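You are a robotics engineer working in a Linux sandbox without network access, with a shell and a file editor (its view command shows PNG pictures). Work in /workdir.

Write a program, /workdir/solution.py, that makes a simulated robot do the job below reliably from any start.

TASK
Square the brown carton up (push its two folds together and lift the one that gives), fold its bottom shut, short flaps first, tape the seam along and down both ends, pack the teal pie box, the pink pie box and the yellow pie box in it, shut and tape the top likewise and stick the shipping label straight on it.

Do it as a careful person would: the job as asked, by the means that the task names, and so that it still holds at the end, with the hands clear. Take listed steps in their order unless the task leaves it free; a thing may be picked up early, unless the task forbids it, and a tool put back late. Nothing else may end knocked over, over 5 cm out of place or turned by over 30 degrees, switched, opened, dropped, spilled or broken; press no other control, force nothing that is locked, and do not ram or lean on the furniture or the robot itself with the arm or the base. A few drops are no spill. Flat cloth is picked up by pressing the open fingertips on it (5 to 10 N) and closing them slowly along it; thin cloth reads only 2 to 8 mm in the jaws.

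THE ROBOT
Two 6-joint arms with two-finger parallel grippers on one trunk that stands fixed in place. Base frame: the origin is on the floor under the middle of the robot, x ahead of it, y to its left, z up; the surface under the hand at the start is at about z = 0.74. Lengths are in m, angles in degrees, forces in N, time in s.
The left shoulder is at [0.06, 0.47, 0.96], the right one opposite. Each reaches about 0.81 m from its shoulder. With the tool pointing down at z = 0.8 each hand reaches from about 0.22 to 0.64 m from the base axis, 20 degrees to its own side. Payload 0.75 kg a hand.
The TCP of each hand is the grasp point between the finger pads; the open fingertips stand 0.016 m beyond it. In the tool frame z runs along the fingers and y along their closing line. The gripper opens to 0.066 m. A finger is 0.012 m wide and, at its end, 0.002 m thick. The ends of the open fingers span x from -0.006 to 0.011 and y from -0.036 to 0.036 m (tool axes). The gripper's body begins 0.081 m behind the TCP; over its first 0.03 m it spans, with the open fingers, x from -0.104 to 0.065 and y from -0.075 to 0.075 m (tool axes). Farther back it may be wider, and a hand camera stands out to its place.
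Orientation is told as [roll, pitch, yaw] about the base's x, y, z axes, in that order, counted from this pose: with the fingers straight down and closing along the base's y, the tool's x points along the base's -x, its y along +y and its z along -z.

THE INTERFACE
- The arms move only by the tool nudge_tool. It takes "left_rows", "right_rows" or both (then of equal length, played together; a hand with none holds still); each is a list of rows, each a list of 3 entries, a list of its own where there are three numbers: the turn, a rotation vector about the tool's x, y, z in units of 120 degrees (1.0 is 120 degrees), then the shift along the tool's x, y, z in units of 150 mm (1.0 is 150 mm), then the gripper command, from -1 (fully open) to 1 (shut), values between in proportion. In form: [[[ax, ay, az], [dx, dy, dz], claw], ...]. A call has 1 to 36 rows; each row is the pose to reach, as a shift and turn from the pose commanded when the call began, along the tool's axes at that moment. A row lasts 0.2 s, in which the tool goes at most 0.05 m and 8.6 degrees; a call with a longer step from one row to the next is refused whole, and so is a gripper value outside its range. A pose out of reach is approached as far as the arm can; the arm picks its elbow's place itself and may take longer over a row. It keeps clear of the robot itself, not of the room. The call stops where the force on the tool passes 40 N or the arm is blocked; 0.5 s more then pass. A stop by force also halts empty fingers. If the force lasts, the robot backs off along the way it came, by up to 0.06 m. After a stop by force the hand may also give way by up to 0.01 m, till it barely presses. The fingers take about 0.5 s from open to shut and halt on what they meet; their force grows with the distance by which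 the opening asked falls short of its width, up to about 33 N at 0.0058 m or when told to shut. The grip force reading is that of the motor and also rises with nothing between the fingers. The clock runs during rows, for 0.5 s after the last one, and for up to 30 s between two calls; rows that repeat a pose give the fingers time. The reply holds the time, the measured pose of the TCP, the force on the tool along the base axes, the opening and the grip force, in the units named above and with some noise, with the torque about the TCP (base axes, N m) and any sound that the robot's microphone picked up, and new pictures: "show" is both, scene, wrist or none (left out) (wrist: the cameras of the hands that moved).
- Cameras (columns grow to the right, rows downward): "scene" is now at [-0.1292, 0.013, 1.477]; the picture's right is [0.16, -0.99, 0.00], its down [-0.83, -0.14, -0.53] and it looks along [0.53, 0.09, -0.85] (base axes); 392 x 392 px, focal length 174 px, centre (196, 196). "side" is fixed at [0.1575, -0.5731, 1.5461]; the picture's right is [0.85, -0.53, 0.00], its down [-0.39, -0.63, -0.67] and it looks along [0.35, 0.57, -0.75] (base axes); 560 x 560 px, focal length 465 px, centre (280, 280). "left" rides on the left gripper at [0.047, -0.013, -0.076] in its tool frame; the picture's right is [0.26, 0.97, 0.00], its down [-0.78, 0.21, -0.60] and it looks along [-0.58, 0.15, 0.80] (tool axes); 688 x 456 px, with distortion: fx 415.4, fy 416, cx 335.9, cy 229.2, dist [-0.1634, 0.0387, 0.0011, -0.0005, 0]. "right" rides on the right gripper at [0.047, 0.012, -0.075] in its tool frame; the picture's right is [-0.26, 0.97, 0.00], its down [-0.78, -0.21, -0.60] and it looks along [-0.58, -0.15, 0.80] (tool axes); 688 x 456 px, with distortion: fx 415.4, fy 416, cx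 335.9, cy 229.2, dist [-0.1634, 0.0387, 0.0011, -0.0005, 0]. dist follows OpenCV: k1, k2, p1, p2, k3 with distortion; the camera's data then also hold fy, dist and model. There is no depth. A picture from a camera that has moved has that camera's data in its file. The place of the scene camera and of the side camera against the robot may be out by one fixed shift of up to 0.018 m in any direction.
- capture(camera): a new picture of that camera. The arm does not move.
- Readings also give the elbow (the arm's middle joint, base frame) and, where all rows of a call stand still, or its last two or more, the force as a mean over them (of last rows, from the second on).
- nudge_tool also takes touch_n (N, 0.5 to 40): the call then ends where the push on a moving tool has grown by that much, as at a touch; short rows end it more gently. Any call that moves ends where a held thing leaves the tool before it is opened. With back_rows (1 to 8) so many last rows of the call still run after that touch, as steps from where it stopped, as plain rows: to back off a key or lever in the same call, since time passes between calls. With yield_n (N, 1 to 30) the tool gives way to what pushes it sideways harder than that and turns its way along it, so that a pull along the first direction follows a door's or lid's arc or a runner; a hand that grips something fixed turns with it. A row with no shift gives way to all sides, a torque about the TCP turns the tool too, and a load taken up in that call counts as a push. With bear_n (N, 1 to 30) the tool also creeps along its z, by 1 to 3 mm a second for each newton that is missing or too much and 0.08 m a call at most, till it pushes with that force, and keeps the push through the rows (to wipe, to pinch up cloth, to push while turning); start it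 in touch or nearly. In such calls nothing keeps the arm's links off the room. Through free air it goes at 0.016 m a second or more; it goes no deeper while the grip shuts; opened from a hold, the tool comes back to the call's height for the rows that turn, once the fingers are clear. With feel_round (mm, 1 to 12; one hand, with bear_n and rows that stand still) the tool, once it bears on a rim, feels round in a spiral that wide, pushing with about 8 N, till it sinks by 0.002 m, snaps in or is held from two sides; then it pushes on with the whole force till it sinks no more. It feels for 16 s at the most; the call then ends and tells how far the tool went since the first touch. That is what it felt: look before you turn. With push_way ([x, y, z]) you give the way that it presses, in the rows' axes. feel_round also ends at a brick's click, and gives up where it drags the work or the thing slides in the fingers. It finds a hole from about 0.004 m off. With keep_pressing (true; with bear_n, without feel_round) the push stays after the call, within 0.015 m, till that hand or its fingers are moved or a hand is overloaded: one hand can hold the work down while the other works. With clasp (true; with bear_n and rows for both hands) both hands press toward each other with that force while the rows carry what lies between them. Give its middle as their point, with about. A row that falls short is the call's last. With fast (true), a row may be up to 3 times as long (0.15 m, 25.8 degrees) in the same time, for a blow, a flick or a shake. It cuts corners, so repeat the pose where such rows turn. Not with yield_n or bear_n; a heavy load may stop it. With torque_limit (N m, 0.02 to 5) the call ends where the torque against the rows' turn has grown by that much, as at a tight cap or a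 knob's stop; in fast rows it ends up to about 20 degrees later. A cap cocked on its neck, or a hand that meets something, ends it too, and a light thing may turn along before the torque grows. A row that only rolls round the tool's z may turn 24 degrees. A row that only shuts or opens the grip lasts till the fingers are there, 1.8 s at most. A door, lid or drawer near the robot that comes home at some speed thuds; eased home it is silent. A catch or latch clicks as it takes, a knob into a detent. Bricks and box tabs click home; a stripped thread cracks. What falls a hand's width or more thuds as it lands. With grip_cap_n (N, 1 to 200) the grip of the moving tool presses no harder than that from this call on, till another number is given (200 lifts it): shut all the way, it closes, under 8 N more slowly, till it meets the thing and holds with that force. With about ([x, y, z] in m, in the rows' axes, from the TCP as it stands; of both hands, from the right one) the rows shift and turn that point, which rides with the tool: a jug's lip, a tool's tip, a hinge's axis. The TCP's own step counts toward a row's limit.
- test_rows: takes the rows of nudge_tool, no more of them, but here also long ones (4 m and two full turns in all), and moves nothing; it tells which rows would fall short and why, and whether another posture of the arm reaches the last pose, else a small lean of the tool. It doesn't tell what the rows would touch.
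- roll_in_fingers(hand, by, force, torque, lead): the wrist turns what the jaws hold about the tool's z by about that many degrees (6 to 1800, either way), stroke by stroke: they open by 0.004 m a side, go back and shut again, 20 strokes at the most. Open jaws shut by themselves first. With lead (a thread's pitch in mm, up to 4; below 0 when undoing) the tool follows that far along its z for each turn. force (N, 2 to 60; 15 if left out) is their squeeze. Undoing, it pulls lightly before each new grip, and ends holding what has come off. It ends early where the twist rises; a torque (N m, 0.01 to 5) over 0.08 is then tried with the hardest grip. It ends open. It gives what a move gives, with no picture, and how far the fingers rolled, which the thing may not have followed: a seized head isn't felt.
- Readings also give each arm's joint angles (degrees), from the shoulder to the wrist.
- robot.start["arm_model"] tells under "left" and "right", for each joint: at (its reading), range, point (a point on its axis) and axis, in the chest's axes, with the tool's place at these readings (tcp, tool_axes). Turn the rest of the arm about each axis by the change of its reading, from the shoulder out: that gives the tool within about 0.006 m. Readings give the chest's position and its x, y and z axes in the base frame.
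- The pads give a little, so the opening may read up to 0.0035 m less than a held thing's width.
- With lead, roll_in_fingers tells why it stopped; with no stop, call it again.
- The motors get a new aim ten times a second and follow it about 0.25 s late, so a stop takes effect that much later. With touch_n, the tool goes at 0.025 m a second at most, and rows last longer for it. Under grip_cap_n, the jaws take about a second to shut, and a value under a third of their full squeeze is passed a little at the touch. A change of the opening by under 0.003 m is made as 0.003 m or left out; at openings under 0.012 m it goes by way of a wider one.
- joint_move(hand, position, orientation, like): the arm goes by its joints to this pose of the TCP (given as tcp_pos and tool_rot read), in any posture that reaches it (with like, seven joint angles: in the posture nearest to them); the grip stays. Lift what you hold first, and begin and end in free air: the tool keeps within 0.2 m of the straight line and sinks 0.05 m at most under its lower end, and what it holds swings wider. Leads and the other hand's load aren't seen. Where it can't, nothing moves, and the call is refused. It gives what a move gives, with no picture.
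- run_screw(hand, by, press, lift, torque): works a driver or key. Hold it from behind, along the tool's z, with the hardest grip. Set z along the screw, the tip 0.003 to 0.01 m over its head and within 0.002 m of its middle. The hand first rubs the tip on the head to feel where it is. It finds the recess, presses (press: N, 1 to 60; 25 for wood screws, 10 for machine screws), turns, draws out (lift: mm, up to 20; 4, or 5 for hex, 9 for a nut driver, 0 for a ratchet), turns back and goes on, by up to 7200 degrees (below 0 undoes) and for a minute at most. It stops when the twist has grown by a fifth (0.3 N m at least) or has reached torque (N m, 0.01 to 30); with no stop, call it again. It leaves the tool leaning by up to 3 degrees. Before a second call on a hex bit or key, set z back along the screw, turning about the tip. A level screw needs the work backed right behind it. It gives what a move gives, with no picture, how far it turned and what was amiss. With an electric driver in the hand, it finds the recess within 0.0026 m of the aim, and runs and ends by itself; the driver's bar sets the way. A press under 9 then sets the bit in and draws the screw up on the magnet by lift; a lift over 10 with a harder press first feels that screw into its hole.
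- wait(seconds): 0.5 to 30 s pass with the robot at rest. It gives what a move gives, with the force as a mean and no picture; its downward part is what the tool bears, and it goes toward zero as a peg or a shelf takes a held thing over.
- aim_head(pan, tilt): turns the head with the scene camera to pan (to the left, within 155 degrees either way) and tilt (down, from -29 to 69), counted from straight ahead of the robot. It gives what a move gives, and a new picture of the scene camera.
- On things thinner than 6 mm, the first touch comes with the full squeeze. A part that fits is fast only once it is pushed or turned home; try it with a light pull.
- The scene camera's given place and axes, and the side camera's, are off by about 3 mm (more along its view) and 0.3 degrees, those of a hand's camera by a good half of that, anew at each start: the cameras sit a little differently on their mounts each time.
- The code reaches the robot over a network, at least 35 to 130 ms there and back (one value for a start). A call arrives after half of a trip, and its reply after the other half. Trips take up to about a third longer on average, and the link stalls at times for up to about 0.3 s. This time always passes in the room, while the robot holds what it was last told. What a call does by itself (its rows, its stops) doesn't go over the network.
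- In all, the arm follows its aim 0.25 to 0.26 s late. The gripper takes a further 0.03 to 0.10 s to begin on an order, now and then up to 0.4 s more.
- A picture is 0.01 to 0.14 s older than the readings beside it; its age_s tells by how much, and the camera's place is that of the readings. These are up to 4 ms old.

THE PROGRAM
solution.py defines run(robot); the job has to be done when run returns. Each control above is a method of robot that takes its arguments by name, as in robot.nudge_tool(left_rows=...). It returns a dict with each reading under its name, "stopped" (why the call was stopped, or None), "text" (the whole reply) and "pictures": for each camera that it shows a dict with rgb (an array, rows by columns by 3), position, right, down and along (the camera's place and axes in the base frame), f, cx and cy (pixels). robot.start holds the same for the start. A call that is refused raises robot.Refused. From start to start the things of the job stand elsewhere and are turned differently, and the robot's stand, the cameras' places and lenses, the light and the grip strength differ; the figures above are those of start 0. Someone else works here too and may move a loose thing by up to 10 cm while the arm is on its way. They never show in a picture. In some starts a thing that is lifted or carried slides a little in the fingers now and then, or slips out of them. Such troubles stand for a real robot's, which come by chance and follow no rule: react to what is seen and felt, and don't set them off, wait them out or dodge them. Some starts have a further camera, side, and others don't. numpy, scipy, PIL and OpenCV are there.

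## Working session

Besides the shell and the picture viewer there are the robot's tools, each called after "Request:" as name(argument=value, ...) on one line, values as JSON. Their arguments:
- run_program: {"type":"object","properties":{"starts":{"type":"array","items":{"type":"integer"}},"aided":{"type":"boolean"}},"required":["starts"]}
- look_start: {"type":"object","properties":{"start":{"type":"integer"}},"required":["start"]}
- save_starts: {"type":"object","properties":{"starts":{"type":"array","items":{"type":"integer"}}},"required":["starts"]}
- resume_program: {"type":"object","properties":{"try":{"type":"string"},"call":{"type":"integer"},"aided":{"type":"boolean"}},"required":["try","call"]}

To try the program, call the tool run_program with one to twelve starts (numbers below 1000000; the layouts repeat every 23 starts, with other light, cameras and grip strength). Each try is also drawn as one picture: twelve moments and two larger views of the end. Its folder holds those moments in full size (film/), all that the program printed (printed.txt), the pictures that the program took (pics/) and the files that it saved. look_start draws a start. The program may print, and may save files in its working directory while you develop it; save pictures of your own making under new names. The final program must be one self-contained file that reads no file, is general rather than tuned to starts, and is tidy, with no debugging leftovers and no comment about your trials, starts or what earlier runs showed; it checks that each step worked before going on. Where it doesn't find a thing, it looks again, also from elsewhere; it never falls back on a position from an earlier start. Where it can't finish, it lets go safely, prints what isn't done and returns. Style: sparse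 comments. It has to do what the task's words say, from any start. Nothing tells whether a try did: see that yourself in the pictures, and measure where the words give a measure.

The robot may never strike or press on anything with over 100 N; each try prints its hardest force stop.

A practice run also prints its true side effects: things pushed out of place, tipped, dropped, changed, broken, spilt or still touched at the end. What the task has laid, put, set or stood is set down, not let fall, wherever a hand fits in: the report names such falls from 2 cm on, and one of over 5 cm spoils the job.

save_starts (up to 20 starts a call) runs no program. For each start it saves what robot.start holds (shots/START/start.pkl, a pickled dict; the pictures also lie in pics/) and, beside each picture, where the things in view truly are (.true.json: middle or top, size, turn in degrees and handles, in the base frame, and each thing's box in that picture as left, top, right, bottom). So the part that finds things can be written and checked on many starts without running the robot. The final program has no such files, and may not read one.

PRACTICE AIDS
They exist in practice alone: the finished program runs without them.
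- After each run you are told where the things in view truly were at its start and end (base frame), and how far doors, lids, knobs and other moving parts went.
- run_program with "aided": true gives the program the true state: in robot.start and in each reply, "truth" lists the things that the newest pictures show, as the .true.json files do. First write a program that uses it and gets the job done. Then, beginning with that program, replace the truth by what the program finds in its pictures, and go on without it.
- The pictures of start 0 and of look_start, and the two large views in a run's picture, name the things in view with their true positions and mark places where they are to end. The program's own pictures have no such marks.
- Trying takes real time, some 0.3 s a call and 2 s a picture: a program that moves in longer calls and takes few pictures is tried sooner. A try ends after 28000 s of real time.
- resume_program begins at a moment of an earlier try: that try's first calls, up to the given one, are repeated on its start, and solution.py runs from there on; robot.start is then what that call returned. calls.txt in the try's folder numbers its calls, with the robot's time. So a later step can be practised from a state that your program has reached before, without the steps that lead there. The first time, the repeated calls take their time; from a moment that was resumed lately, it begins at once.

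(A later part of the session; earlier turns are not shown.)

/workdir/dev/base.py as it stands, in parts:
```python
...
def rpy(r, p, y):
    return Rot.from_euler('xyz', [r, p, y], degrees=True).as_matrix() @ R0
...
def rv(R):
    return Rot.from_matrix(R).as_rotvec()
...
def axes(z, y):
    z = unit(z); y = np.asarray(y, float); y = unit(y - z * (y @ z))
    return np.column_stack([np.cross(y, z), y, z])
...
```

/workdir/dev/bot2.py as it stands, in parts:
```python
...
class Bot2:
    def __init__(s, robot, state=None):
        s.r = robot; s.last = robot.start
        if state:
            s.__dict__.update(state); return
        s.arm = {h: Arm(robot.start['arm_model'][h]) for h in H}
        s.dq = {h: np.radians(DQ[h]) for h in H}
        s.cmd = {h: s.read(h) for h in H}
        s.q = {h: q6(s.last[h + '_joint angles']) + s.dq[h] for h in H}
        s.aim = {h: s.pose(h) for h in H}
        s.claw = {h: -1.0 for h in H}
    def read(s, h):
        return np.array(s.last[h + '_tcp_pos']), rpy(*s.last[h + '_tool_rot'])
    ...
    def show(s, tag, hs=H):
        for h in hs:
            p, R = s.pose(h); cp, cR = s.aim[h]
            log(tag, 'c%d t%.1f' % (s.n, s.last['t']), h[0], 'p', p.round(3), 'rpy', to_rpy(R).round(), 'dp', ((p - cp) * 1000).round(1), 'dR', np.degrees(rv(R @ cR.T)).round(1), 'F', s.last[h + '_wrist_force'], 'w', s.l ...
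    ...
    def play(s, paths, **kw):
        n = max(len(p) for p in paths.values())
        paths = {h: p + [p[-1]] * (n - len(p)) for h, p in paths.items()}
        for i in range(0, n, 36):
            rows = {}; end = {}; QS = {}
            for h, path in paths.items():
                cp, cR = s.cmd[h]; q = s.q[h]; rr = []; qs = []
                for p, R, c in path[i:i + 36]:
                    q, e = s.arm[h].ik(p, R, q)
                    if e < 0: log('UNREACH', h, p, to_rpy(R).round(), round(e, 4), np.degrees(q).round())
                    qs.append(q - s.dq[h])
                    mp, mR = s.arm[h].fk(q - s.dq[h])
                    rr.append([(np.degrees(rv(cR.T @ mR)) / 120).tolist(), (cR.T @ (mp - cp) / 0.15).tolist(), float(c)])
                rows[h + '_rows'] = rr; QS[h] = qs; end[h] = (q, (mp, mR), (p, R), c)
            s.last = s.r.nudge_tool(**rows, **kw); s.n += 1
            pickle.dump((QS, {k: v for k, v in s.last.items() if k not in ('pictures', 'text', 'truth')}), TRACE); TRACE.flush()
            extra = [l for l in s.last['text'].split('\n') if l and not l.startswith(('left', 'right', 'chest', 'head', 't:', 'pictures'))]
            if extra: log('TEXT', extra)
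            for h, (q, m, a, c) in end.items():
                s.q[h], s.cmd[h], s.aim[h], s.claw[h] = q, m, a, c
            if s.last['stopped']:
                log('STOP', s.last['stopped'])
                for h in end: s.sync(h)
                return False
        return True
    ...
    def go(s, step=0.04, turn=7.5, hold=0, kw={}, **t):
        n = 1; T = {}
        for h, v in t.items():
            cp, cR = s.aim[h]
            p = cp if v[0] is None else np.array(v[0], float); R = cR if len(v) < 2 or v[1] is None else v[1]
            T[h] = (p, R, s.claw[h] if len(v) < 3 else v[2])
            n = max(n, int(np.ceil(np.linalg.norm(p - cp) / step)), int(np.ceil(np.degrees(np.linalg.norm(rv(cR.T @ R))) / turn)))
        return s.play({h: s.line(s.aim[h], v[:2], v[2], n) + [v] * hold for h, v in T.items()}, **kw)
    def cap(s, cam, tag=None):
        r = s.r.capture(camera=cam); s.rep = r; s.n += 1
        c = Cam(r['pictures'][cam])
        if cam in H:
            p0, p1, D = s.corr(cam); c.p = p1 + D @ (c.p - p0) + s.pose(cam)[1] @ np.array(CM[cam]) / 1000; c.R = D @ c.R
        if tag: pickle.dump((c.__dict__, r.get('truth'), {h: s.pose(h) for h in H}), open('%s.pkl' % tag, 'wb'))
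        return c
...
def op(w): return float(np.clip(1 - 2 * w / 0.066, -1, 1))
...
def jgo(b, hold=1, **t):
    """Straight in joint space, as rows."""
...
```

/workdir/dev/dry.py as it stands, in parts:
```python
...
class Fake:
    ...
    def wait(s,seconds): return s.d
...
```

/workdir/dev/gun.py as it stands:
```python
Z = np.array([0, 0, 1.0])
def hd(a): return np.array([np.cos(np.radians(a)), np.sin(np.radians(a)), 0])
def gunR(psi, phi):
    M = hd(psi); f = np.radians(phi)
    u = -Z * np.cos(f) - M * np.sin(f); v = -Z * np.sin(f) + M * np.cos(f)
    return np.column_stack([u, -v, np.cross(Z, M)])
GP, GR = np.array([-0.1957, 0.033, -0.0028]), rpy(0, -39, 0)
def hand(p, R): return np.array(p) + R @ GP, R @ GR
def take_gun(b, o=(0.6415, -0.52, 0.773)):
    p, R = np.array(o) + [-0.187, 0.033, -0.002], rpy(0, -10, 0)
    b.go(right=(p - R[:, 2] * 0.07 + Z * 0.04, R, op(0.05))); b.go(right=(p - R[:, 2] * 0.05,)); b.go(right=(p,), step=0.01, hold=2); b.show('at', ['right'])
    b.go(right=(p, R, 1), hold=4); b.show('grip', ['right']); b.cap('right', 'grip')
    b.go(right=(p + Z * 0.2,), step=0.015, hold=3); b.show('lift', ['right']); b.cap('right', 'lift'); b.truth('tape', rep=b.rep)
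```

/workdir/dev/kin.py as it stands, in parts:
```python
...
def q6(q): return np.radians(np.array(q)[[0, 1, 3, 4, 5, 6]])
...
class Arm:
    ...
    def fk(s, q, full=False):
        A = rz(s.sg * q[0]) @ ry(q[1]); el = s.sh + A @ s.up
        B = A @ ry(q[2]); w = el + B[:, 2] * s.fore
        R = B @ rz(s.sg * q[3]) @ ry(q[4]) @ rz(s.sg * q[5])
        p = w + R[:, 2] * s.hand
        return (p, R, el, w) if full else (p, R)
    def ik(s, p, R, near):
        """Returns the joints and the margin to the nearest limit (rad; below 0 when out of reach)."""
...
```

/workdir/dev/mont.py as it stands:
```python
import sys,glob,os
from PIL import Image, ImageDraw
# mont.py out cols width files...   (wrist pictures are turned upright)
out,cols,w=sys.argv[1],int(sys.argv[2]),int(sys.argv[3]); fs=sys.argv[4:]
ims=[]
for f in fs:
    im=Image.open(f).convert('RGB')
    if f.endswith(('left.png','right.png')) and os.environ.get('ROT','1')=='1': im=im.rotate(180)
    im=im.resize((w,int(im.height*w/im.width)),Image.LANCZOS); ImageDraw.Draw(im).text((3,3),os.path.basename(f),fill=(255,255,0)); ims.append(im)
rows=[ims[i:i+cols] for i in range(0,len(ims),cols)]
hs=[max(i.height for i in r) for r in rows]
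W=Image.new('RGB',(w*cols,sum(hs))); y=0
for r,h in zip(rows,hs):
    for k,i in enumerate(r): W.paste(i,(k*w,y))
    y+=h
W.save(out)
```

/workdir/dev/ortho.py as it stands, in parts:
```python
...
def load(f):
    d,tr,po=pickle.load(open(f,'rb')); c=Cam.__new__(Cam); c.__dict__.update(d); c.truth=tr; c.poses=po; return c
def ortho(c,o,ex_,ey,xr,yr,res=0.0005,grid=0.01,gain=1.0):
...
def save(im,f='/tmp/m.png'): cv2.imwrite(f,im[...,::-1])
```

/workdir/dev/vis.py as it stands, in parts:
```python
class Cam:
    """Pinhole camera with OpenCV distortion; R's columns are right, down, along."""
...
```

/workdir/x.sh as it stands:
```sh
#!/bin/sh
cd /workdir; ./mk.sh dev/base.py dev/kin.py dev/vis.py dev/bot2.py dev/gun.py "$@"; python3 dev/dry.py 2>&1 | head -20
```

Request:
run_program(starts=[22], aided=true)

```text
start 22: the program ran to its end; ended at 47 s after 32 calls; force stops 0; side effects: order gun is still touched; picture: runs/009_start22/film.png
truly, at the start (base frame, m): brown carton middle [0.465, -0.065, 0.742], turned -90.0 degrees; pie box middle [0.43, 0.125, 0.762], turned 0.0 degrees; brown carton inside top [0.42, -0.065, 0.818], turned -90.0 degrees; pie box middle [0.43, 0.205, 0.762], turned 0.0 degrees; pie box middle [0.43, 0.285, 0.762], turned 0.0 degrees; shipping label middle [0.62, 0.16, 0.815], turned -90.0 degrees; order tray middle [0.43, 0.205, 0.745], turned -90.0 degrees; brown carton left bottom flap middle [0.38, -0.035, 0.748], turned to 0.0 degrees (shut 90.0, open 0.0); brown carton front bottom flap middle [0.376, -0.065, 0.742], turned to 0.0 degrees (shut 90.0, open 0.0); brown carton back bottom flap middle [0.376, -0.215, 0.751], turned to 0.0 degrees (shut 90.0, open 0.0); brown carton left wall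 middle [0.465, -0.035, 0.748], turned to 2.0 degrees (shut 90.0, open 0.0); brown carton right bottom flap middle [0.38, -0.245, 0.744], turned to -0.0 degrees (shut 90.0, open 0.0); brown carton back wall middle [0.465, -0.215, 0.751], turned to 178.0 degrees (shut 90.0, open 0.0); brown carton right wall middle [0.465, -0.245, 0.744], turned to 2.0 degrees (shut 90.0, open 0.0); label feeder middle [0.646, 0.16, 0.777], turned -90.0 degrees; brown carton left top flap middle [0.55, -0.035, 0.748], turned to 0.0 degrees (shut 90.0, open 0.0)
truly, at the end (base frame, m): pie box middle [0.43, 0.125, 0.762], turned 0.0 degrees; brown carton inside top [0.42, -0.065, 0.818], turned -90.0 degrees; pie box middle [0.43, 0.205, 0.762], turned 0.0 degrees; pie box middle [0.43, 0.285, 0.762], turned 0.0 degrees; shipping label middle [0.62, 0.16, 0.815], turned -90.0 degrees; red tape gun middle [0.525, -0.204, 0.897], turned 166.0 degrees; brown carton left wall middle [0.465, -0.035, 0.748], turned to 2.0 degrees (shut 90.0, open 0.0); brown carton left bottom flap middle [0.38, -0.035, 0.748], turned to 0.0 degrees (shut 90.0, open 0.0); brown carton front bottom flap middle [0.376, -0.065, 0.742], turned to -0.0 degrees (shut 90.0, open 0.0); brown carton left top flap middle [0.55, -0.035, 0.748], turned to 0.0 degrees (shut 90.0, open 0.0); brown carton front top flap middle [0.554, -0.065, 0.742], turned to -0.0 degrees (shut 90.0, open 0.0); brown carton back top flap middle [0.554, -0.215, 0.751], turned to 0.4 degrees (shut 90.0, open 0.0); brown carton right top flap middle [0.55, -0.245, 0.744], turned to 0.0 degrees (shut 90.0, open 0.0); brown carton back wall middle [0.465, -0.215, 0.751], turned to 178.0 degrees (shut 90.0, open 0.0); brown carton right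 wall middle [0.465, -0.245, 0.744], turned to 2.0 degrees (shut 90.0, open 0.0); brown carton back bottom flap middle [0.376, -0.215, 0.751], turned to 0.0 degrees (shut 90.0, open 0.0)
truly, parts that move: brown carton left bottom flap turns from 90 (shut) to 0 (open) degrees: 0 at the start, 0 to 0 on the way, 0 at the end; brown carton front bottom flap turns from 90 (shut) to 0 (open) degrees: 0 at the start, 0 to 0 on the way, -0 at the end; brown carton back bottom flap turns from 90 (shut) to 0 (open) degrees: 0 at the start, 0 to 0 on the way, 0 at the end; brown carton left wall turns from 90 (shut) to 0 (open) degrees: 2 at the start, 2 to 2 on the way, 2 at the end; brown carton right bottom flap turns from 90 (shut) to 0 (open) degrees: -0 at the start, -0 to -0 on the way, 0 at the end; brown carton back wall turns from 90 (shut) to 0 (open) degrees: 178 at the start, 178 to 178 on the way, 178 at the end; brown carton right wall turns from 90 (shut) to 0 (open) degrees: 2 at the start, 2 to 2 on the way, 2 at the end; brown carton left top flap turns from 90 (shut) to 0 (open) degrees: 0 at the start, 0 to 0 on the way, 0 at the end
```

```bash
cd /workdir; R=runs/009_start22; sed 's/ q \[.*//; s/ p \[.*dp/ dp/' $R/log.txt | grep -v inside| cut -c1-170 | tail -22; python3 dev/mont.py /tmp/m.png 3 500 $(ls $R/pics/*left.png | sed -n 2,10p) $(ls $R/pics/*side.png | sed -n 3p)
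```

```text
  T red tape gun [0.518, -0.201, 0.923] yaw -15.0 tilt 90
c c14 t26.7 r dp [0.9 0.2 5.7] dR [ 0.9  0.5 -0.5] F [0.8, -1.3, 2.6] w 0.0217 g 33.1
   roller [ 0.5192 -0.197   0.7652]
  T red tape gun [0.519, -0.2, 0.914] yaw -14.0 tilt 91
d c16 t28.1 r dp [ 2.4  0.9 12. ] dR [ 1.2 -0.8 -0.2] F [0.4, -0.6, 7.9] w 0.0217 g 32.7
   roller [ 0.525  -0.1951  0.7652]
  T red tape gun [0.521, -0.199, 0.914] yaw -12.0 tilt 91
e c18 t31.5 r dp [ 7.9  0.3 10.7] dR [ 0.6 -2.2  0.6] F [6.4, 1.8, 6.5] w 0.0217 g 32.6
   roller [ 0.468  -0.1793  0.7651]
  T red tape gun [0.461, -0.182, 0.914] yaw -12.0 tilt 91
f c21 t34.8 r dp [ -3.   -1.5 -15.4] dR [-0.6  2.4 -0.6] F [3.1, 2.1, -8.1] w 0.0217 g 33.4
   roller [ 0.412  -0.178   0.7935]
  T red tape gun [0.417, -0.178, 0.943] yaw -20.0 tilt 89
g c24 t41.5 r dp [-3.2  0.3 -7.3] dR [-0.4 -0.   0.5] F [-11.9, -1.4, -4.5] w 0.0217 g 32.2
   roller [ 0.4201 -0.176   0.8024]
  T red tape gun [0.529, -0.205, 0.899] yaw 166.0 tilt 89
h c27 t44.0 r dp [-2.   1.1 -7. ] dR [-0.3 -0.5  0.6] F [-15.0, -1.4, -2.4] w 0.0217 g 33.0
   roller [ 0.4124 -0.1726  0.8064]
  T red tape gun [0.542, -0.207, 0.872] yaw 166.0 tilt 90
i c30 t46.7 r dp [  1.7  -1.6 -23.1] dR [-0.4  1.1  0.3] F [17.4, 2.9, -7.7] w 0.0217 g 33.0
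   roller [ 0.3938 -0.1696  0.8347]
  T red tape gun [0.525, -0.204, 0.897] yaw 166.0 tilt 89
```

View /tmp/m.png

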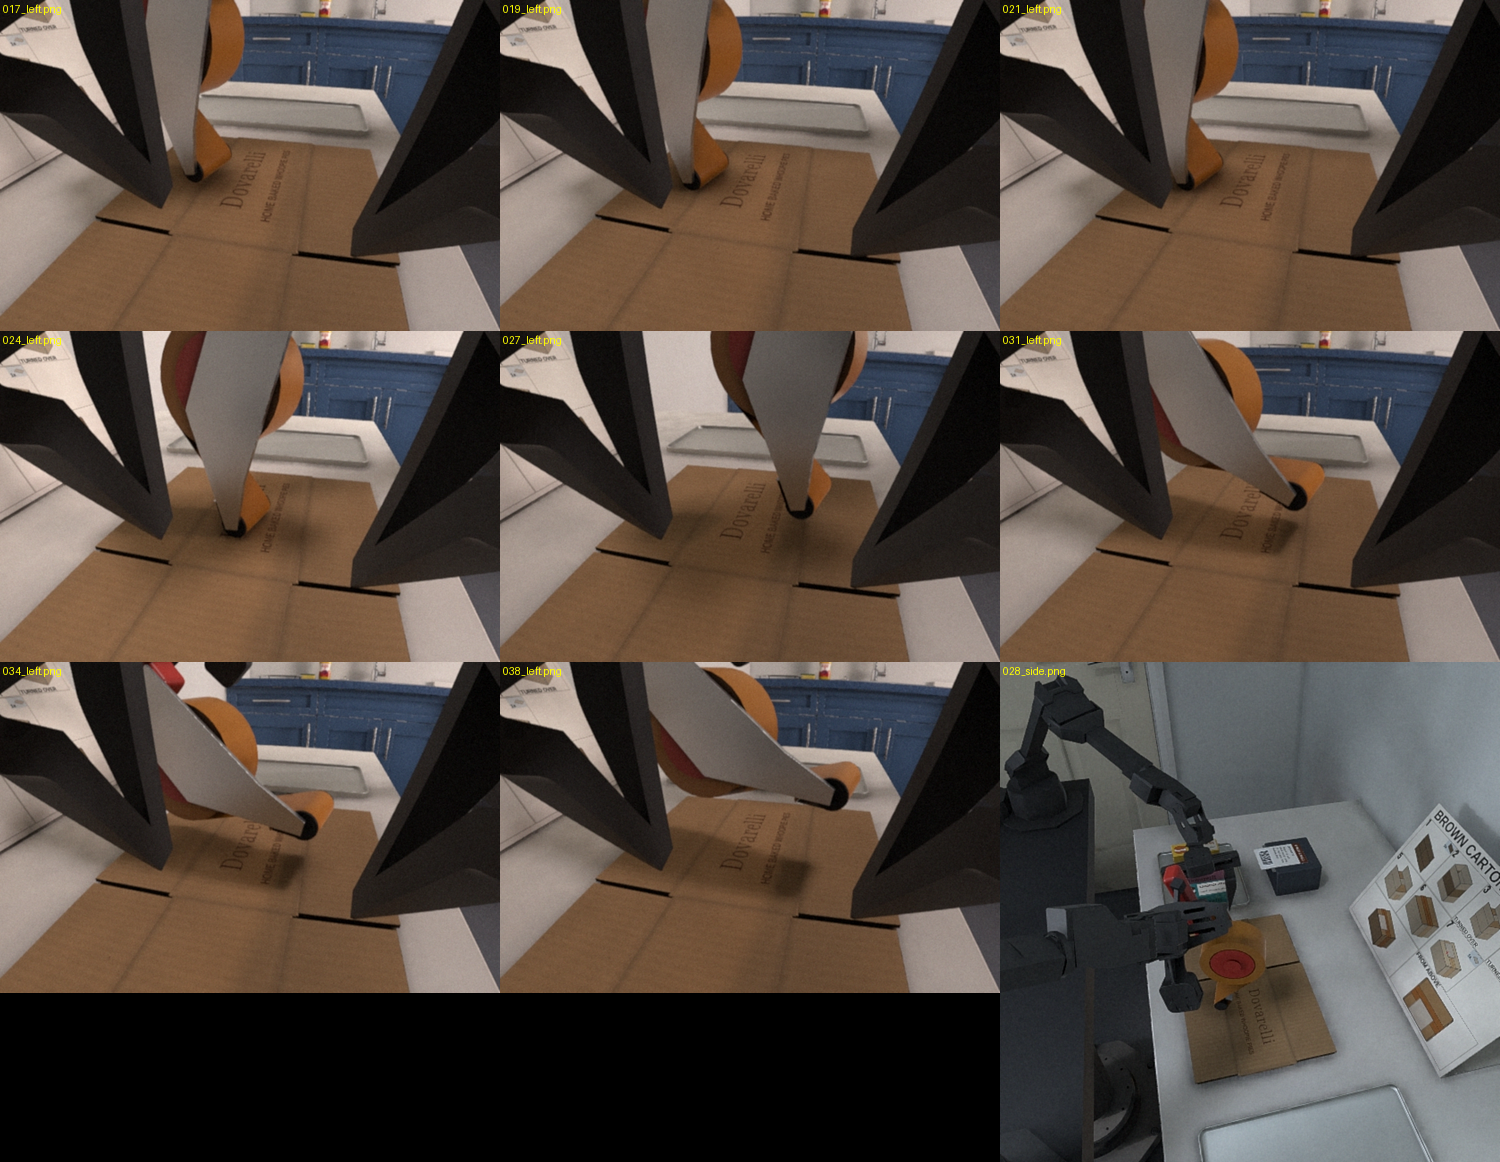

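```bash
cd /workdir
cat > dev/ident.py <<'E'
import sys
for f in ('base','kin','vis'): exec(open(f'dev/{f}.py').read())
def jac(a,q):
    p,R=a.fk(q); J=np.zeros((6,6))
    for i in range(6):
        d=np.zeros(6); d[i]=1e-5; p1,R1=a.fk(q+d); J[:,i]=np.r_[p1-p,rv(R1@R.T)]/1e-5
    return J
if __name__=='__main__':
  for run in sys.argv[1:]:
    am,tr,log=pickle.load(open(run+'/cal.pkl','rb'))
    for h in H:
        a=Arm(am[h]); D=[];T=[];S=[];prev=None
        for hh,rd,pic,cmd in log[:-1]:
            if hh!=h: continue
            q=q6(rd[h+'_joint angles']); qc,_=a.ik(*cmd,q); qm,_=a.ik(np.array(rd[h+'_tcp_pos']),rpy(*rd[h+'_tool_rot']),q)
            D.append(qc-qm); T.append(-jac(a,q).T@np.r_[rd[h+'_wrist_force'],rd[h+'_torque']]); S.append(qc-prev if prev is not None else q*0); prev=qc
            if run==sys.argv[1] and h=='right': print(np.degrees(S[-1]).round(),np.degrees(D[-1]).round(2),T[-1].round(2))
        D,T,S=map(np.array,(D,T,S))
        print(h,'kp',((D*T).sum(0)/(D*D).sum(0)).round(1),'corr',np.array([np.corrcoef(D[:,i],T[:,i])[0,1] for i in range(6)]).round(2),'lag deg',np.median(np.degrees(D*np.sign(S))[1:],0).round(2),'tau',np.median((T*np.sign(S))[1:],0).round(2))
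E
python3 dev/ident.py runs/005_start22 runs/005_start21
```

```text
left kp [-326.5   58.3   -6.8   10.7  104.    -2.3] corr [-0.58  0.46  0.29  0.38  0.32 -0.28] lag deg [-0.01  0.03 -0.   -0.   -0.21 -0.05] tau [-0.36  0.31  2.07  0.09 -1.21 -0.02]
[ 0.  0.  0. -0.  0. -0.] [ 0.14  0.19  0.05 -0.26  0.05 -0.06] [ 1.45 -0.35 -2.43 -0.18 -1.83  0.03]
[-14. -19.  58.   4. -68.   1.] [ 0.17 -0.31 -0.35 -0.61  0.32  0.56] [-0.55 -0.59  2.05  0.22  1.23  0.06]
[ -3.  16. -32.  22.  40.  13.] [ 0.01  0.4  -0.52 -0.37  0.21  0.66] [ 0.15 -0.86 -2.52  0.1  -1.28  0.04]
[ 15. -46.  47. -30. -22.   7.] [ 0.33 -0.31  0.35 -0.38  0.07 -0.05] [-0.44  0.17  2.28  0.32  1.12 -0.02]
[ 19.  34. -27.  -7.  23.  25.] [ 0.35  0.95 -1.11 -0.12  0.58 -0.05] [ 1.1  -0.05 -2.   -0.49 -1.11 -0.01]
[-44.  11. -22.  66.  10.   9.] [ 0.14  0.32 -0.51 -0.42  0.11  0.39] [-0.5   0.04 -2.15  0.3  -1.46  0.02]
[ 27. -38.  64. -84. -55.   2.] [ 0.33 -0.51  0.29  0.37  0.29 -0.33] [-0.7  -0.05  1.88  0.24  0.85 -0.05]
[-49.  45. -53. 121.  57.  15.] [-0.1   0.08  0.28 -0.41 -0.56  0.66] [-0.22  0.67  0.41 -0.22 -0.33  0.03]
[ 28. -11.   3. -28. -28.  15.] [-0.07 -0.92 -0.65 -0.52 -0.24  0.18] [ 0.14 -1.27 -0.27  0.1   0.27  0.  ]
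[-14. -13.   1.  18.  10.  26.] [ 0.28 -0.8  -0.05 -0.21 -0.34  0.54] [ 1.   -0.92  1.32 -0.06  1.55  0.04]
[ 13.  32. -57. -18.  37.   3.] [ 0.25  0.2  -0.3  -0.69  0.02 -0.11] [-1.36 -0.45 -2.4   0.03 -2.48  0.04]
[ 20. -29.  75. -17. -90.  30.] [ 0.16 -0.65  0.13 -0.96 -0.11  0.98] [ 0.28 -0.69  2.2   0.03  1.16  0.07]
[-60.   8.  -2.  67.  40.   8.] [ 0.01 -0.07 -0.85 -0.66 -0.6   0.79] [-1.13  0.77 -0.61  0.38 -0.88  0.07]
right kp [  3.5  31.1 115.6  -7.9 -20.    4.1] corr [ 0.1   0.4   0.57 -0.16 -0.1   0.79] lag deg [ 0.05  0.36  0.29 -0.29 -0.02  0.46] tau [ 0.18  0.32  2.03 -0.03 -1.12  0.03]
left kp [-125.7   41.8  155.3  -16.9  -17.5    0.8] corr [-0.22  0.32  0.73 -0.19 -0.13  0.11] lag deg [-0.07  0.49  0.48  0.09  0.02  0.  ] tau [ 0.04  0.11  1.81  0.01 -1.06  0.  ]
right kp [   1.1   23.6  103.8  -11.7 -135.9    0.2] corr [ 0.04  0.34  0.48 -0.18 -0.33  0.13] lag deg [ 0.13  0.5   0.17 -0.1   0.1   0.37] tau [-0.07  0.28  1.86 -0.05 -0.98 -0.02]
```

```bash
cd /workdir; python3 - <<'E'
exec(open('dev/ortho.py').read())
L=[]
for i in (22,0,2,5,6,8,10,11,12,14,15,19):
    d=pickle.load(open(f'shots/{i}/start.pkl','rb')); c=Cam(d['pictures']['scene'])
    im=ortho(c,[0,0,0.75],[0,-1,0],[-1,0,0],(-.45,.7),(-.85,-.1),0.0025,grid=0.02,gain=1.5); cv2.putText(im,str(i),(400,290),0,.8,(255,255,0)); L.append(im)
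save(np.vstack([np.hstack(L[i:i+3]) for i in range(0,12,3)]))
E
```

```text
(no output)
```

View /tmp/m.png

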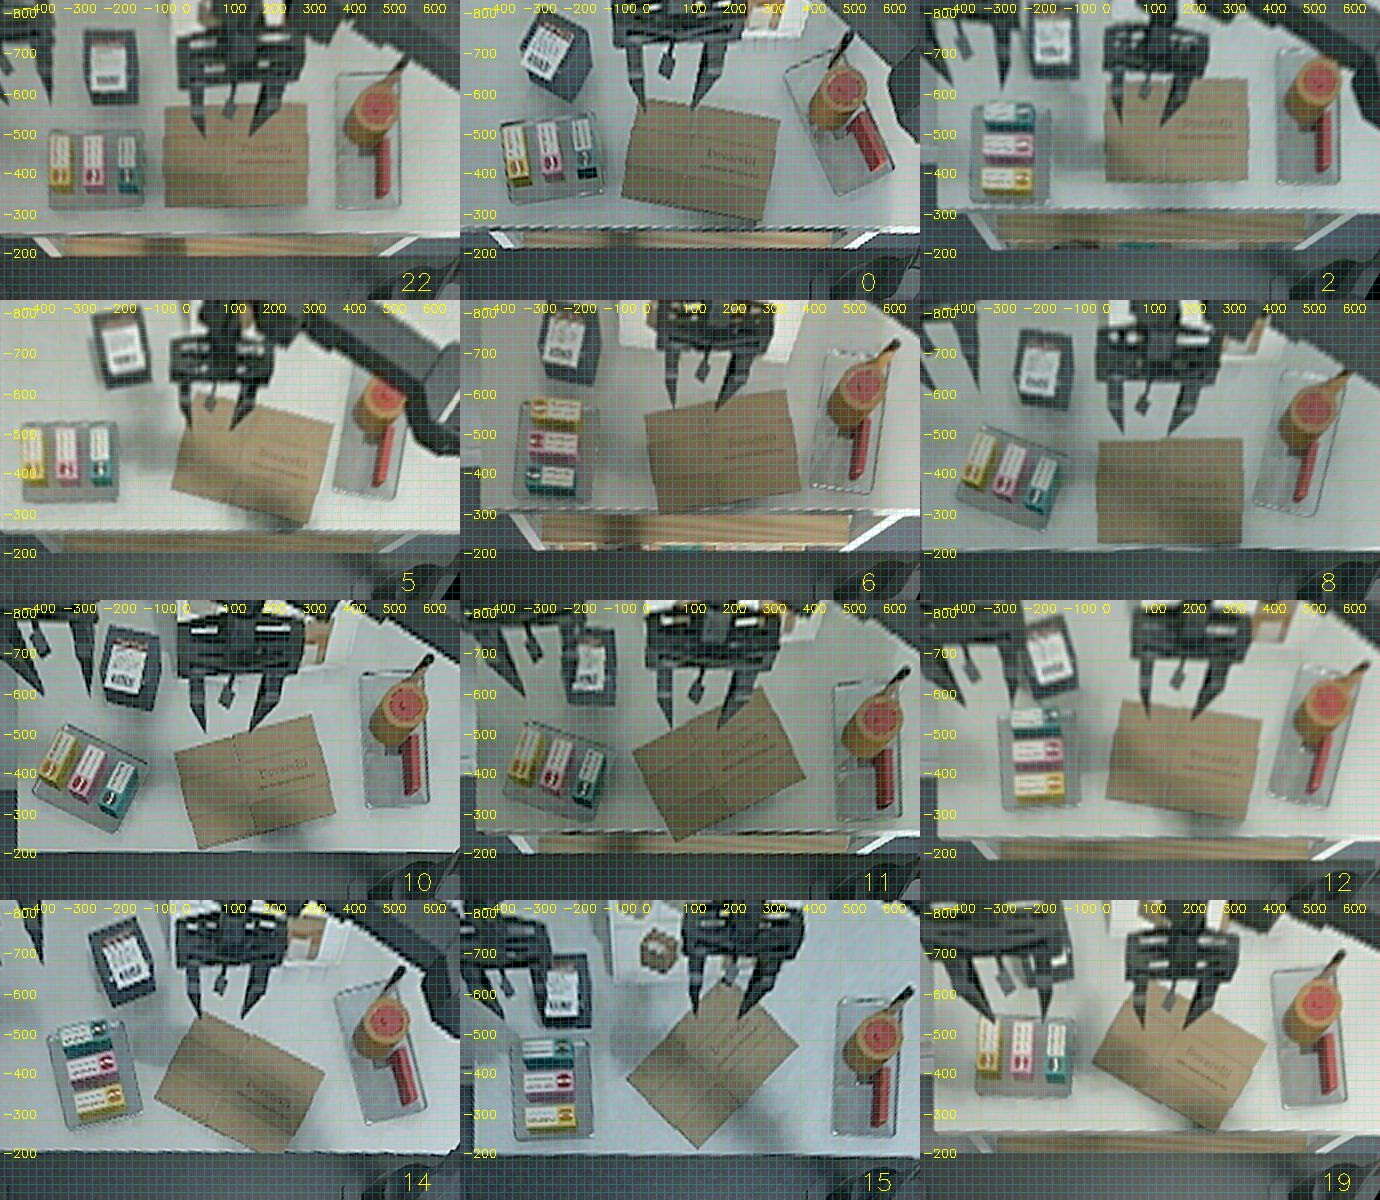

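```bash
cd /workdir
cat >> dev/bot2.py <<'E'
def keep(b, name):
    log('KEEP', name, 'call', b.n)
    pickle.dump({k: v for k, v in b.__dict__.items() if k not in ('r', 'last', 'rep')}, open(name + '.state', 'wb'))
def restore(robot, run, name):
    import glob
    return Bot2(robot, pickle.load(open(glob.glob('/workdir/runs/%03d_*/%s.state' % (run, name))[0], 'rb')))
def ang(b, rep=None):
    T = {t['name'].replace('brown carton', '').strip(): t for t in (rep or b.last).get('truth', [])}
    s = ' '.join('%s=%.0f' % (''.join(w[0] for w in k.split()), t['now']) for k, t in sorted(T.items()) if 'now' in t)
    c = T.get('')
    log('   ', s, *((c['centre'], c['yaw'], c['tilt']) if c else ()))
def tip(p, R, y=0.0, x=0.0):
    return np.array(p, float) - R @ [x, y, 0.017], R
E
cat > dev/e5.py <<'E'
def run(robot):
    b = Bot2(robot)
    b.go(left=([0.42,0.15,0.95],rpy(0,0,0)), right=([0.42,-0.33,0.95],rpy(0,0,0)))
    t=np.radians(30); RL=axes([0,-np.sin(t),-np.cos(t)],[1,0,0]); RR=axes([0,np.sin(t),-np.cos(t)],[0,1,0])
    w=0.05
    jgo(b,left=tip([0.465,0.055,0.80],RL), right=(*tip([0.465,-0.335,0.80],RR,-w/2),op(w)))
    b.go(left=tip([0.465,0.053,0.744],RL), right=tip([0.465,-0.335,0.741],RR,-w/2),step=0.01,hold=2); b.show('down'); b.cap('side'); b.cap('left'); b.cap('right')
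    b.go(left=tip([0.465,0.044,0.744],RL), right=tip([0.465,-0.312,0.741],RR,-w/2),step=0.004,hold=2); b.show('in'); ang(b)
    def L(th):
        a=np.radians(th); C=np.array([0.465,-0.17-0.152*np.cos(a),0.742+0.152*np.sin(a)])
        h=min(0.006+th*0.0005,0.02)
        return C+[0,h/np.tan(max(a,np.radians(55)))+0.004,-h]
    for a,c in ((3,15),(15,30),(30,50),(50,70),(70,90)):
        b.play({'right':[(*tip(L(th),RR,-w/2),op(w)) for th in np.linspace(a,c,8)]}); b.show(str(c)); ang(b)
        if c in(30,90): b.cap('side'); ang(b,b.rep)
    keep(b,'sq90')
    b.go(right=tip(L(90)+[0,-0.10,0.02],RR,-w/2),step=0.01,hold=3); ang(b); b.cap('side'); ang(b,b.rep)
    b.last=robot.wait(seconds=10); ang(b)
E
./x.sh dev/e5.py; sed 's/dp.*q/q/' /tmp/dry/log.txt | grep -E "CROSS|^down|^90"
```

```text
Traceback (most recent call last):
  File "/workdir/dev/dry.py", line 25, in <module>
    G['run'](Fake())
    ~~~~~~~~^^^^^^^^
  File "<string>", line 267, in run
  File "<string>", line 228, in keep
_pickle.PicklingError: Can't pickle <class 'Arm'>: attribute lookup Arm on builtins failed
down c3 t0.0 l p [0.465 0.061 0.759] rpy [ -0. -30. -90.] q [ 38  50  77  38  39 -80] 
down c3 t0.0 r p [ 0.465 -0.322  0.768] rpy [30.  0.  0.] q [  6  34 107  46  45 -25] 
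90 c13 t0.0 l p [0.465 0.053 0.759] rpy [ -0. -30. -90.] q [ 38  51  75  37  40 -78] 
90 c13 t0.0 r p [ 0.465 -0.153  0.901] rpy [30.  0. -0.] q [28 26 89 34 54 14] 
```

```bash
cd /workdir; python3 - <<'E'
s=open('dev/bot2.py').read()
s=s.replace("if k not in ('r', 'last', 'rep')}","if k not in ('r', 'last', 'rep', 'arm')}")
s=s.replace("            s.__dict__.update(state); return\n","            s.__dict__.update(state); s.arm = {h: Arm(s.am[h]) for h in H}; return\n        s.am = robot.start['arm_model']\n")
open('dev/bot2.py','w').write(s)
E
./x.sh dev/e5.py
```

```text
(no output)
```

Request:
run_program(starts=[22], aided=true)

```text
start 22: the program ran to its end; ended at 36 s after 17 calls; force stops 0; side effects: order carton right is still touched; order carton left is still touched; picture: runs/010_start22/film.png
truly, at the start (base frame, m): brown carton middle [0.465, -0.065, 0.742], turned -90.0 degrees; pie box middle [0.43, 0.125, 0.762], turned 0.0 degrees; brown carton inside top [0.42, -0.065, 0.818], turned -90.0 degrees; pie box middle [0.43, 0.205, 0.762], turned 0.0 degrees; pie box middle [0.43, 0.285, 0.762], turned 0.0 degrees; shipping label middle [0.62, 0.16, 0.815], turned -90.0 degrees; order tray middle [0.43, 0.205, 0.745], turned -90.0 degrees; brown carton left bottom flap middle [0.38, -0.035, 0.748], turned to 0.0 degrees (shut 90.0, open 0.0); brown carton front bottom flap middle [0.376, -0.065, 0.742], turned to 0.0 degrees (shut 90.0, open 0.0); brown carton back bottom flap middle [0.376, -0.215, 0.751], turned to 0.0 degrees (shut 90.0, open 0.0); brown carton left wall middle [0.465, -0.035, 0.748], turned to 2.0 degrees (shut 90.0, open 0.0); brown carton right bottom flap middle [0.38, -0.245,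 0.744], turned to -0.0 degrees (shut 90.0, open 0.0); brown carton back wall middle [0.465, -0.215, 0.751], turned to 178.0 degrees (shut 90.0, open 0.0); brown carton right wall middle [0.465, -0.245, 0.744], turned to 2.0 degrees (shut 90.0, open 0.0); label feeder middle [0.646, 0.16, 0.777], turned -90.0 degrees; brown carton left top flap middle [0.55, -0.035, 0.748], turned to 0.0 degrees (shut 90.0, open 0.0)
truly, at the end (base frame, m): brown carton middle [0.465, -0.055, 0.789], turned -90.0 degrees; pie box middle [0.43, 0.125, 0.762], turned 0.0 degrees; brown carton inside top [0.42, -0.021, 0.858], turned -90.0 degrees; pie box middle [0.43, 0.205, 0.762], turned 0.0 degrees; pie box middle [0.43, 0.285, 0.762], turned 0.0 degrees; shipping label middle [0.62, 0.16, 0.815], turned -90.0 degrees; brown carton right wall middle [0.466, -0.215, 0.874], turned to 2.0 degrees (shut 90.0, open 0.0); brown carton left wall middle [0.464, -0.026, 0.781], turned to 2.0 degrees (shut 90.0, open 0.0); brown carton back wall middle [0.465, -0.185, 0.866], turned to 178.0 degrees (shut 90.0, open 0.0); brown carton right bottom flap middle [0.381, -0.215, 0.874], turned to -0.0 degrees (shut 90.0, open 0.0); brown carton right top flap middle [0.551, -0.214, 0.874], turned to -0.0 degrees (shut 90.0, open 0.0); brown carton left top flap middle [0.549, -0.025, 0.781], turned to 0.0 degrees (shut 90.0, open 0.0); brown carton left bottom flap middle [0.379, -0.026, 0.781], turned to 0.0 degrees (shut 90.0, open 0.0); brown carton back bottom flap middle [0.377, -0.185, 0.866], turned to 0.0 degrees (shut 90.0, open 0.0); brown carton back top flap middle [0.554, -0.184, 0.866], turned to 0.0 degrees (shut 90.0, open 0.0); brown carton front top flap middle [0.553,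 -0.055, 0.789], turned to -0.0 degrees (shut 90.0, open 0.0)
truly, parts that move: brown carton left bottom flap turns from 90 (shut) to 0 (open) degrees: 0 at the start, 0 to 0 on the way, 0 at the end; brown carton front bottom flap turns from 90 (shut) to 0 (open) degrees: 0 at the start, 0 to 0 on the way, 0 at the end; brown carton back bottom flap turns from 90 (shut) to 0 (open) degrees: 0 at the start, 0 to 0 on the way, 0 at the end; brown carton left wall turns from 90 (shut) to 0 (open) degrees: 2 at the start, 2 to 2 on the way, 2 at the end; brown carton right bottom flap turns from 90 (shut) to 0 (open) degrees: -0 at the start, -0 to -0 on the way, -0 at the end; brown carton back wall turns from 90 (shut) to 0 (open) degrees: 178 at the start, 178 to 178 on the way, 178 at the end; brown carton right wall turns from 90 (shut) to 0 (open) degrees: 2 at the start, 2 to 2 on the way, 2 at the end; brown carton left top flap turns from 90 (shut) to 0 (open) degrees: 0 at the start, 0 to 0 on the way, 0 at the end
```

```bash
cd /workdir; cat > lg.sh <<'E'
#!/bin/sh
# lg.sh RUN : compact log
sed 's/ q \[.*\]//; s/ rpy \[[^]]*\]//; s/  */ /g; s/\[ /[/g' /workdir/runs/$1_*/log.txt | cut -c1-${2:-170}
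E
chmod +x lg.sh; ./lg.sh 010; R=runs/010_start22; python3 dev/mont.py /tmp/m.png 3 460 $(ls $R/pics/*side.png | tail -3)  $(ls $R/pics/*left.png | tail -1) $(ls $R/pics/*right.png | tail -1)
```

```text
down c3 t8.3 l p [0.465 0.062 0.76 ] dp [-0.3 0.9 1.5] dR [0.3 0.2 -0.1] F [-6.3, 4.1, 3.5] w 0.0661 g 0.1 
down c3 t8.3 r p [0.466 -0.317 0.771] dp [1. 5.1 3.2] dR [0.8 -0.2 0.1] F [1.0, -0.7, 3.0] w 0.0499 g 0.0 
in c7 t10.7 l p [0.469 0.057 0.76 ] dp [3.6 4.4 1.4] dR [0.4 -0.2 0.2] F [-9.2, 8.9, 4.2] w 0.0661 g 0.0 
in c7 t10.7 r p [0.464 -0.301 0.769] dp [-1.5 -2.5 0.8] dR [0.5 0.2 -0.3] F [-6.0, -3.3, 3.2] w 0.0502 g 1.1 
 bbf=0 btf=0 bw=178 ftf=0 lbf=0 ltf=0 lw=2 rbf=-0 rtf=-0 rw=2 [0.465, -0.061, 0.742] -90.0 0
15 c8 t12.8 l p [0.47 0.058 0.76 ] dp [4.6 5.2 1.3] dR [0.4 -0.2 0.1] F [-8.0, 9.0, 3.5] w 0.0661 g 0.2 
15 c8 t12.8 r p [0.463 -0.3 0.784] dp [-2.2 -9.9 -10.8] dR [0.1 1.3 -1.2] F [-0.1, -4.5, -6.6] w 0.0505 g 2.1 
 bbf=0 btf=0 bw=178 ftf=0 lbf=0 ltf=0 lw=2 rbf=-0 rtf=-0 rw=2 [0.465, -0.061, 0.746] -90.0 2
30 c9 t15.0 l p [0.475 0.064 0.76 ] dp [10.2 11.1 1.2] dR [0.5 -0.3 0.7] F [-6.9, 9.0, 5.3] w 0.0661 g 0.0 
30 c9 t15.0 r p [0.464 -0.284 0.814] dp [-0.6 -13.3 -11.6] dR [-0.2 1.3 -1.4] F [0.9, -4.3, -5.7] w 0.0508 g 2.1 
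 bbf=0 btf=0 bw=178 ftf=-0 lbf=0 ltf=0 lw=2 rbf=-0 rtf=-0 rw=2 [0.465, -0.054, 0.757] -90.0 9
 bbf=0 btf=0 bw=178 ftf=-0 lbf=0 ltf=0 lw=2 rbf=-0 rtf=-0 rw=2 [0.465, -0.054, 0.758] -90.0 9
50 c11 t17.2 l p [0.473 0.062 0.76 ] dp [8.3 9.3 1.2] dR [0.5 -0.2 0.6] F [-5.6, 6.5, 3.8] w 0.0661 g 0.0 
50 c11 t17.2 r p [0.465 -0.244 0.855] dp [0. -7.2 -11. ] dR [-0.2 1.3 -0.8] F [0.3, -1.2, -5.5] w 0.0502 g 0.3 
 bbf=0 btf=0 bw=178 ftf=-0 lbf=0 ltf=0 lw=2 rbf=-0 rtf=-0 rw=2 [0.466, -0.051, 0.779] -90.0 21
70 c12 t19.3 l p [0.47 0.058 0.76 ] dp [5.1 5.5 1.3] dR [0.5 -0.2 0.2] F [-7.0, 6.7, 3.8] w 0.0661 g 0.1 
70 c12 t19.3 r p [0.464 -0.203 0.882] dp [-0.9 -5.4 -10.1] dR [-0.2 1.3 -0.7] F [-0.9, -1.5, -4.1] w 0.0502 g 0.7 
 bbf=0 btf=0 bw=178 ftf=-0 lbf=0 ltf=0 lw=2 rbf=-0 rtf=-0 rw=2 [0.466, -0.048, 0.795] -90.0 30
90 c13 t21.5 l p [0.476 0.065 0.76 ] dp [11.3 12. 1.3] dR [0.4 0.1 1.7] F [-6.6, 10.4, 4.7] w 0.0661 g 0.0 
90 c13 t21.5 r p [0.481 -0.179 0.907] dp [16.5 -25.9 6.2] dR [0.3 -0.7 -2.3] F [-8.1, -13.6, 6.6] w 0.0508 g 2.3 
 bbf=0 btf=0 bw=178 ftf=-0 lbf=0 ltf=0 lw=2 rbf=-0 rtf=-0 rw=2 [0.475, -0.037, 0.802] -89.0 35
 bbf=0 btf=0 bw=178 ftf=-0 lbf=0 ltf=0 lw=2 rbf=-0 rtf=-0 rw=2 [0.475, -0.037, 0.802] -89.0 35
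KEEP sq90 call 14
 bbf=0 btf=0 bw=178 ftf=-0 lbf=0 ltf=0 lw=2 rbf=-0 rtf=-0 rw=2 [0.465, -0.055, 0.789] -90.0 27
 bbf=0 btf=0 bw=178 ftf=-0 lbf=0 ltf=0 lw=2 rbf=-0 rtf=-0 rw=2 [0.465, -0.055, 0.789] -90.0 27
 bbf=0 btf=0 bw=178 ftf=-0 lbf=0 ltf=0 lw=2 rbf=-0 rtf=-0 rw=2 [0.465, -0.055, 0.789] -90.0 27
```

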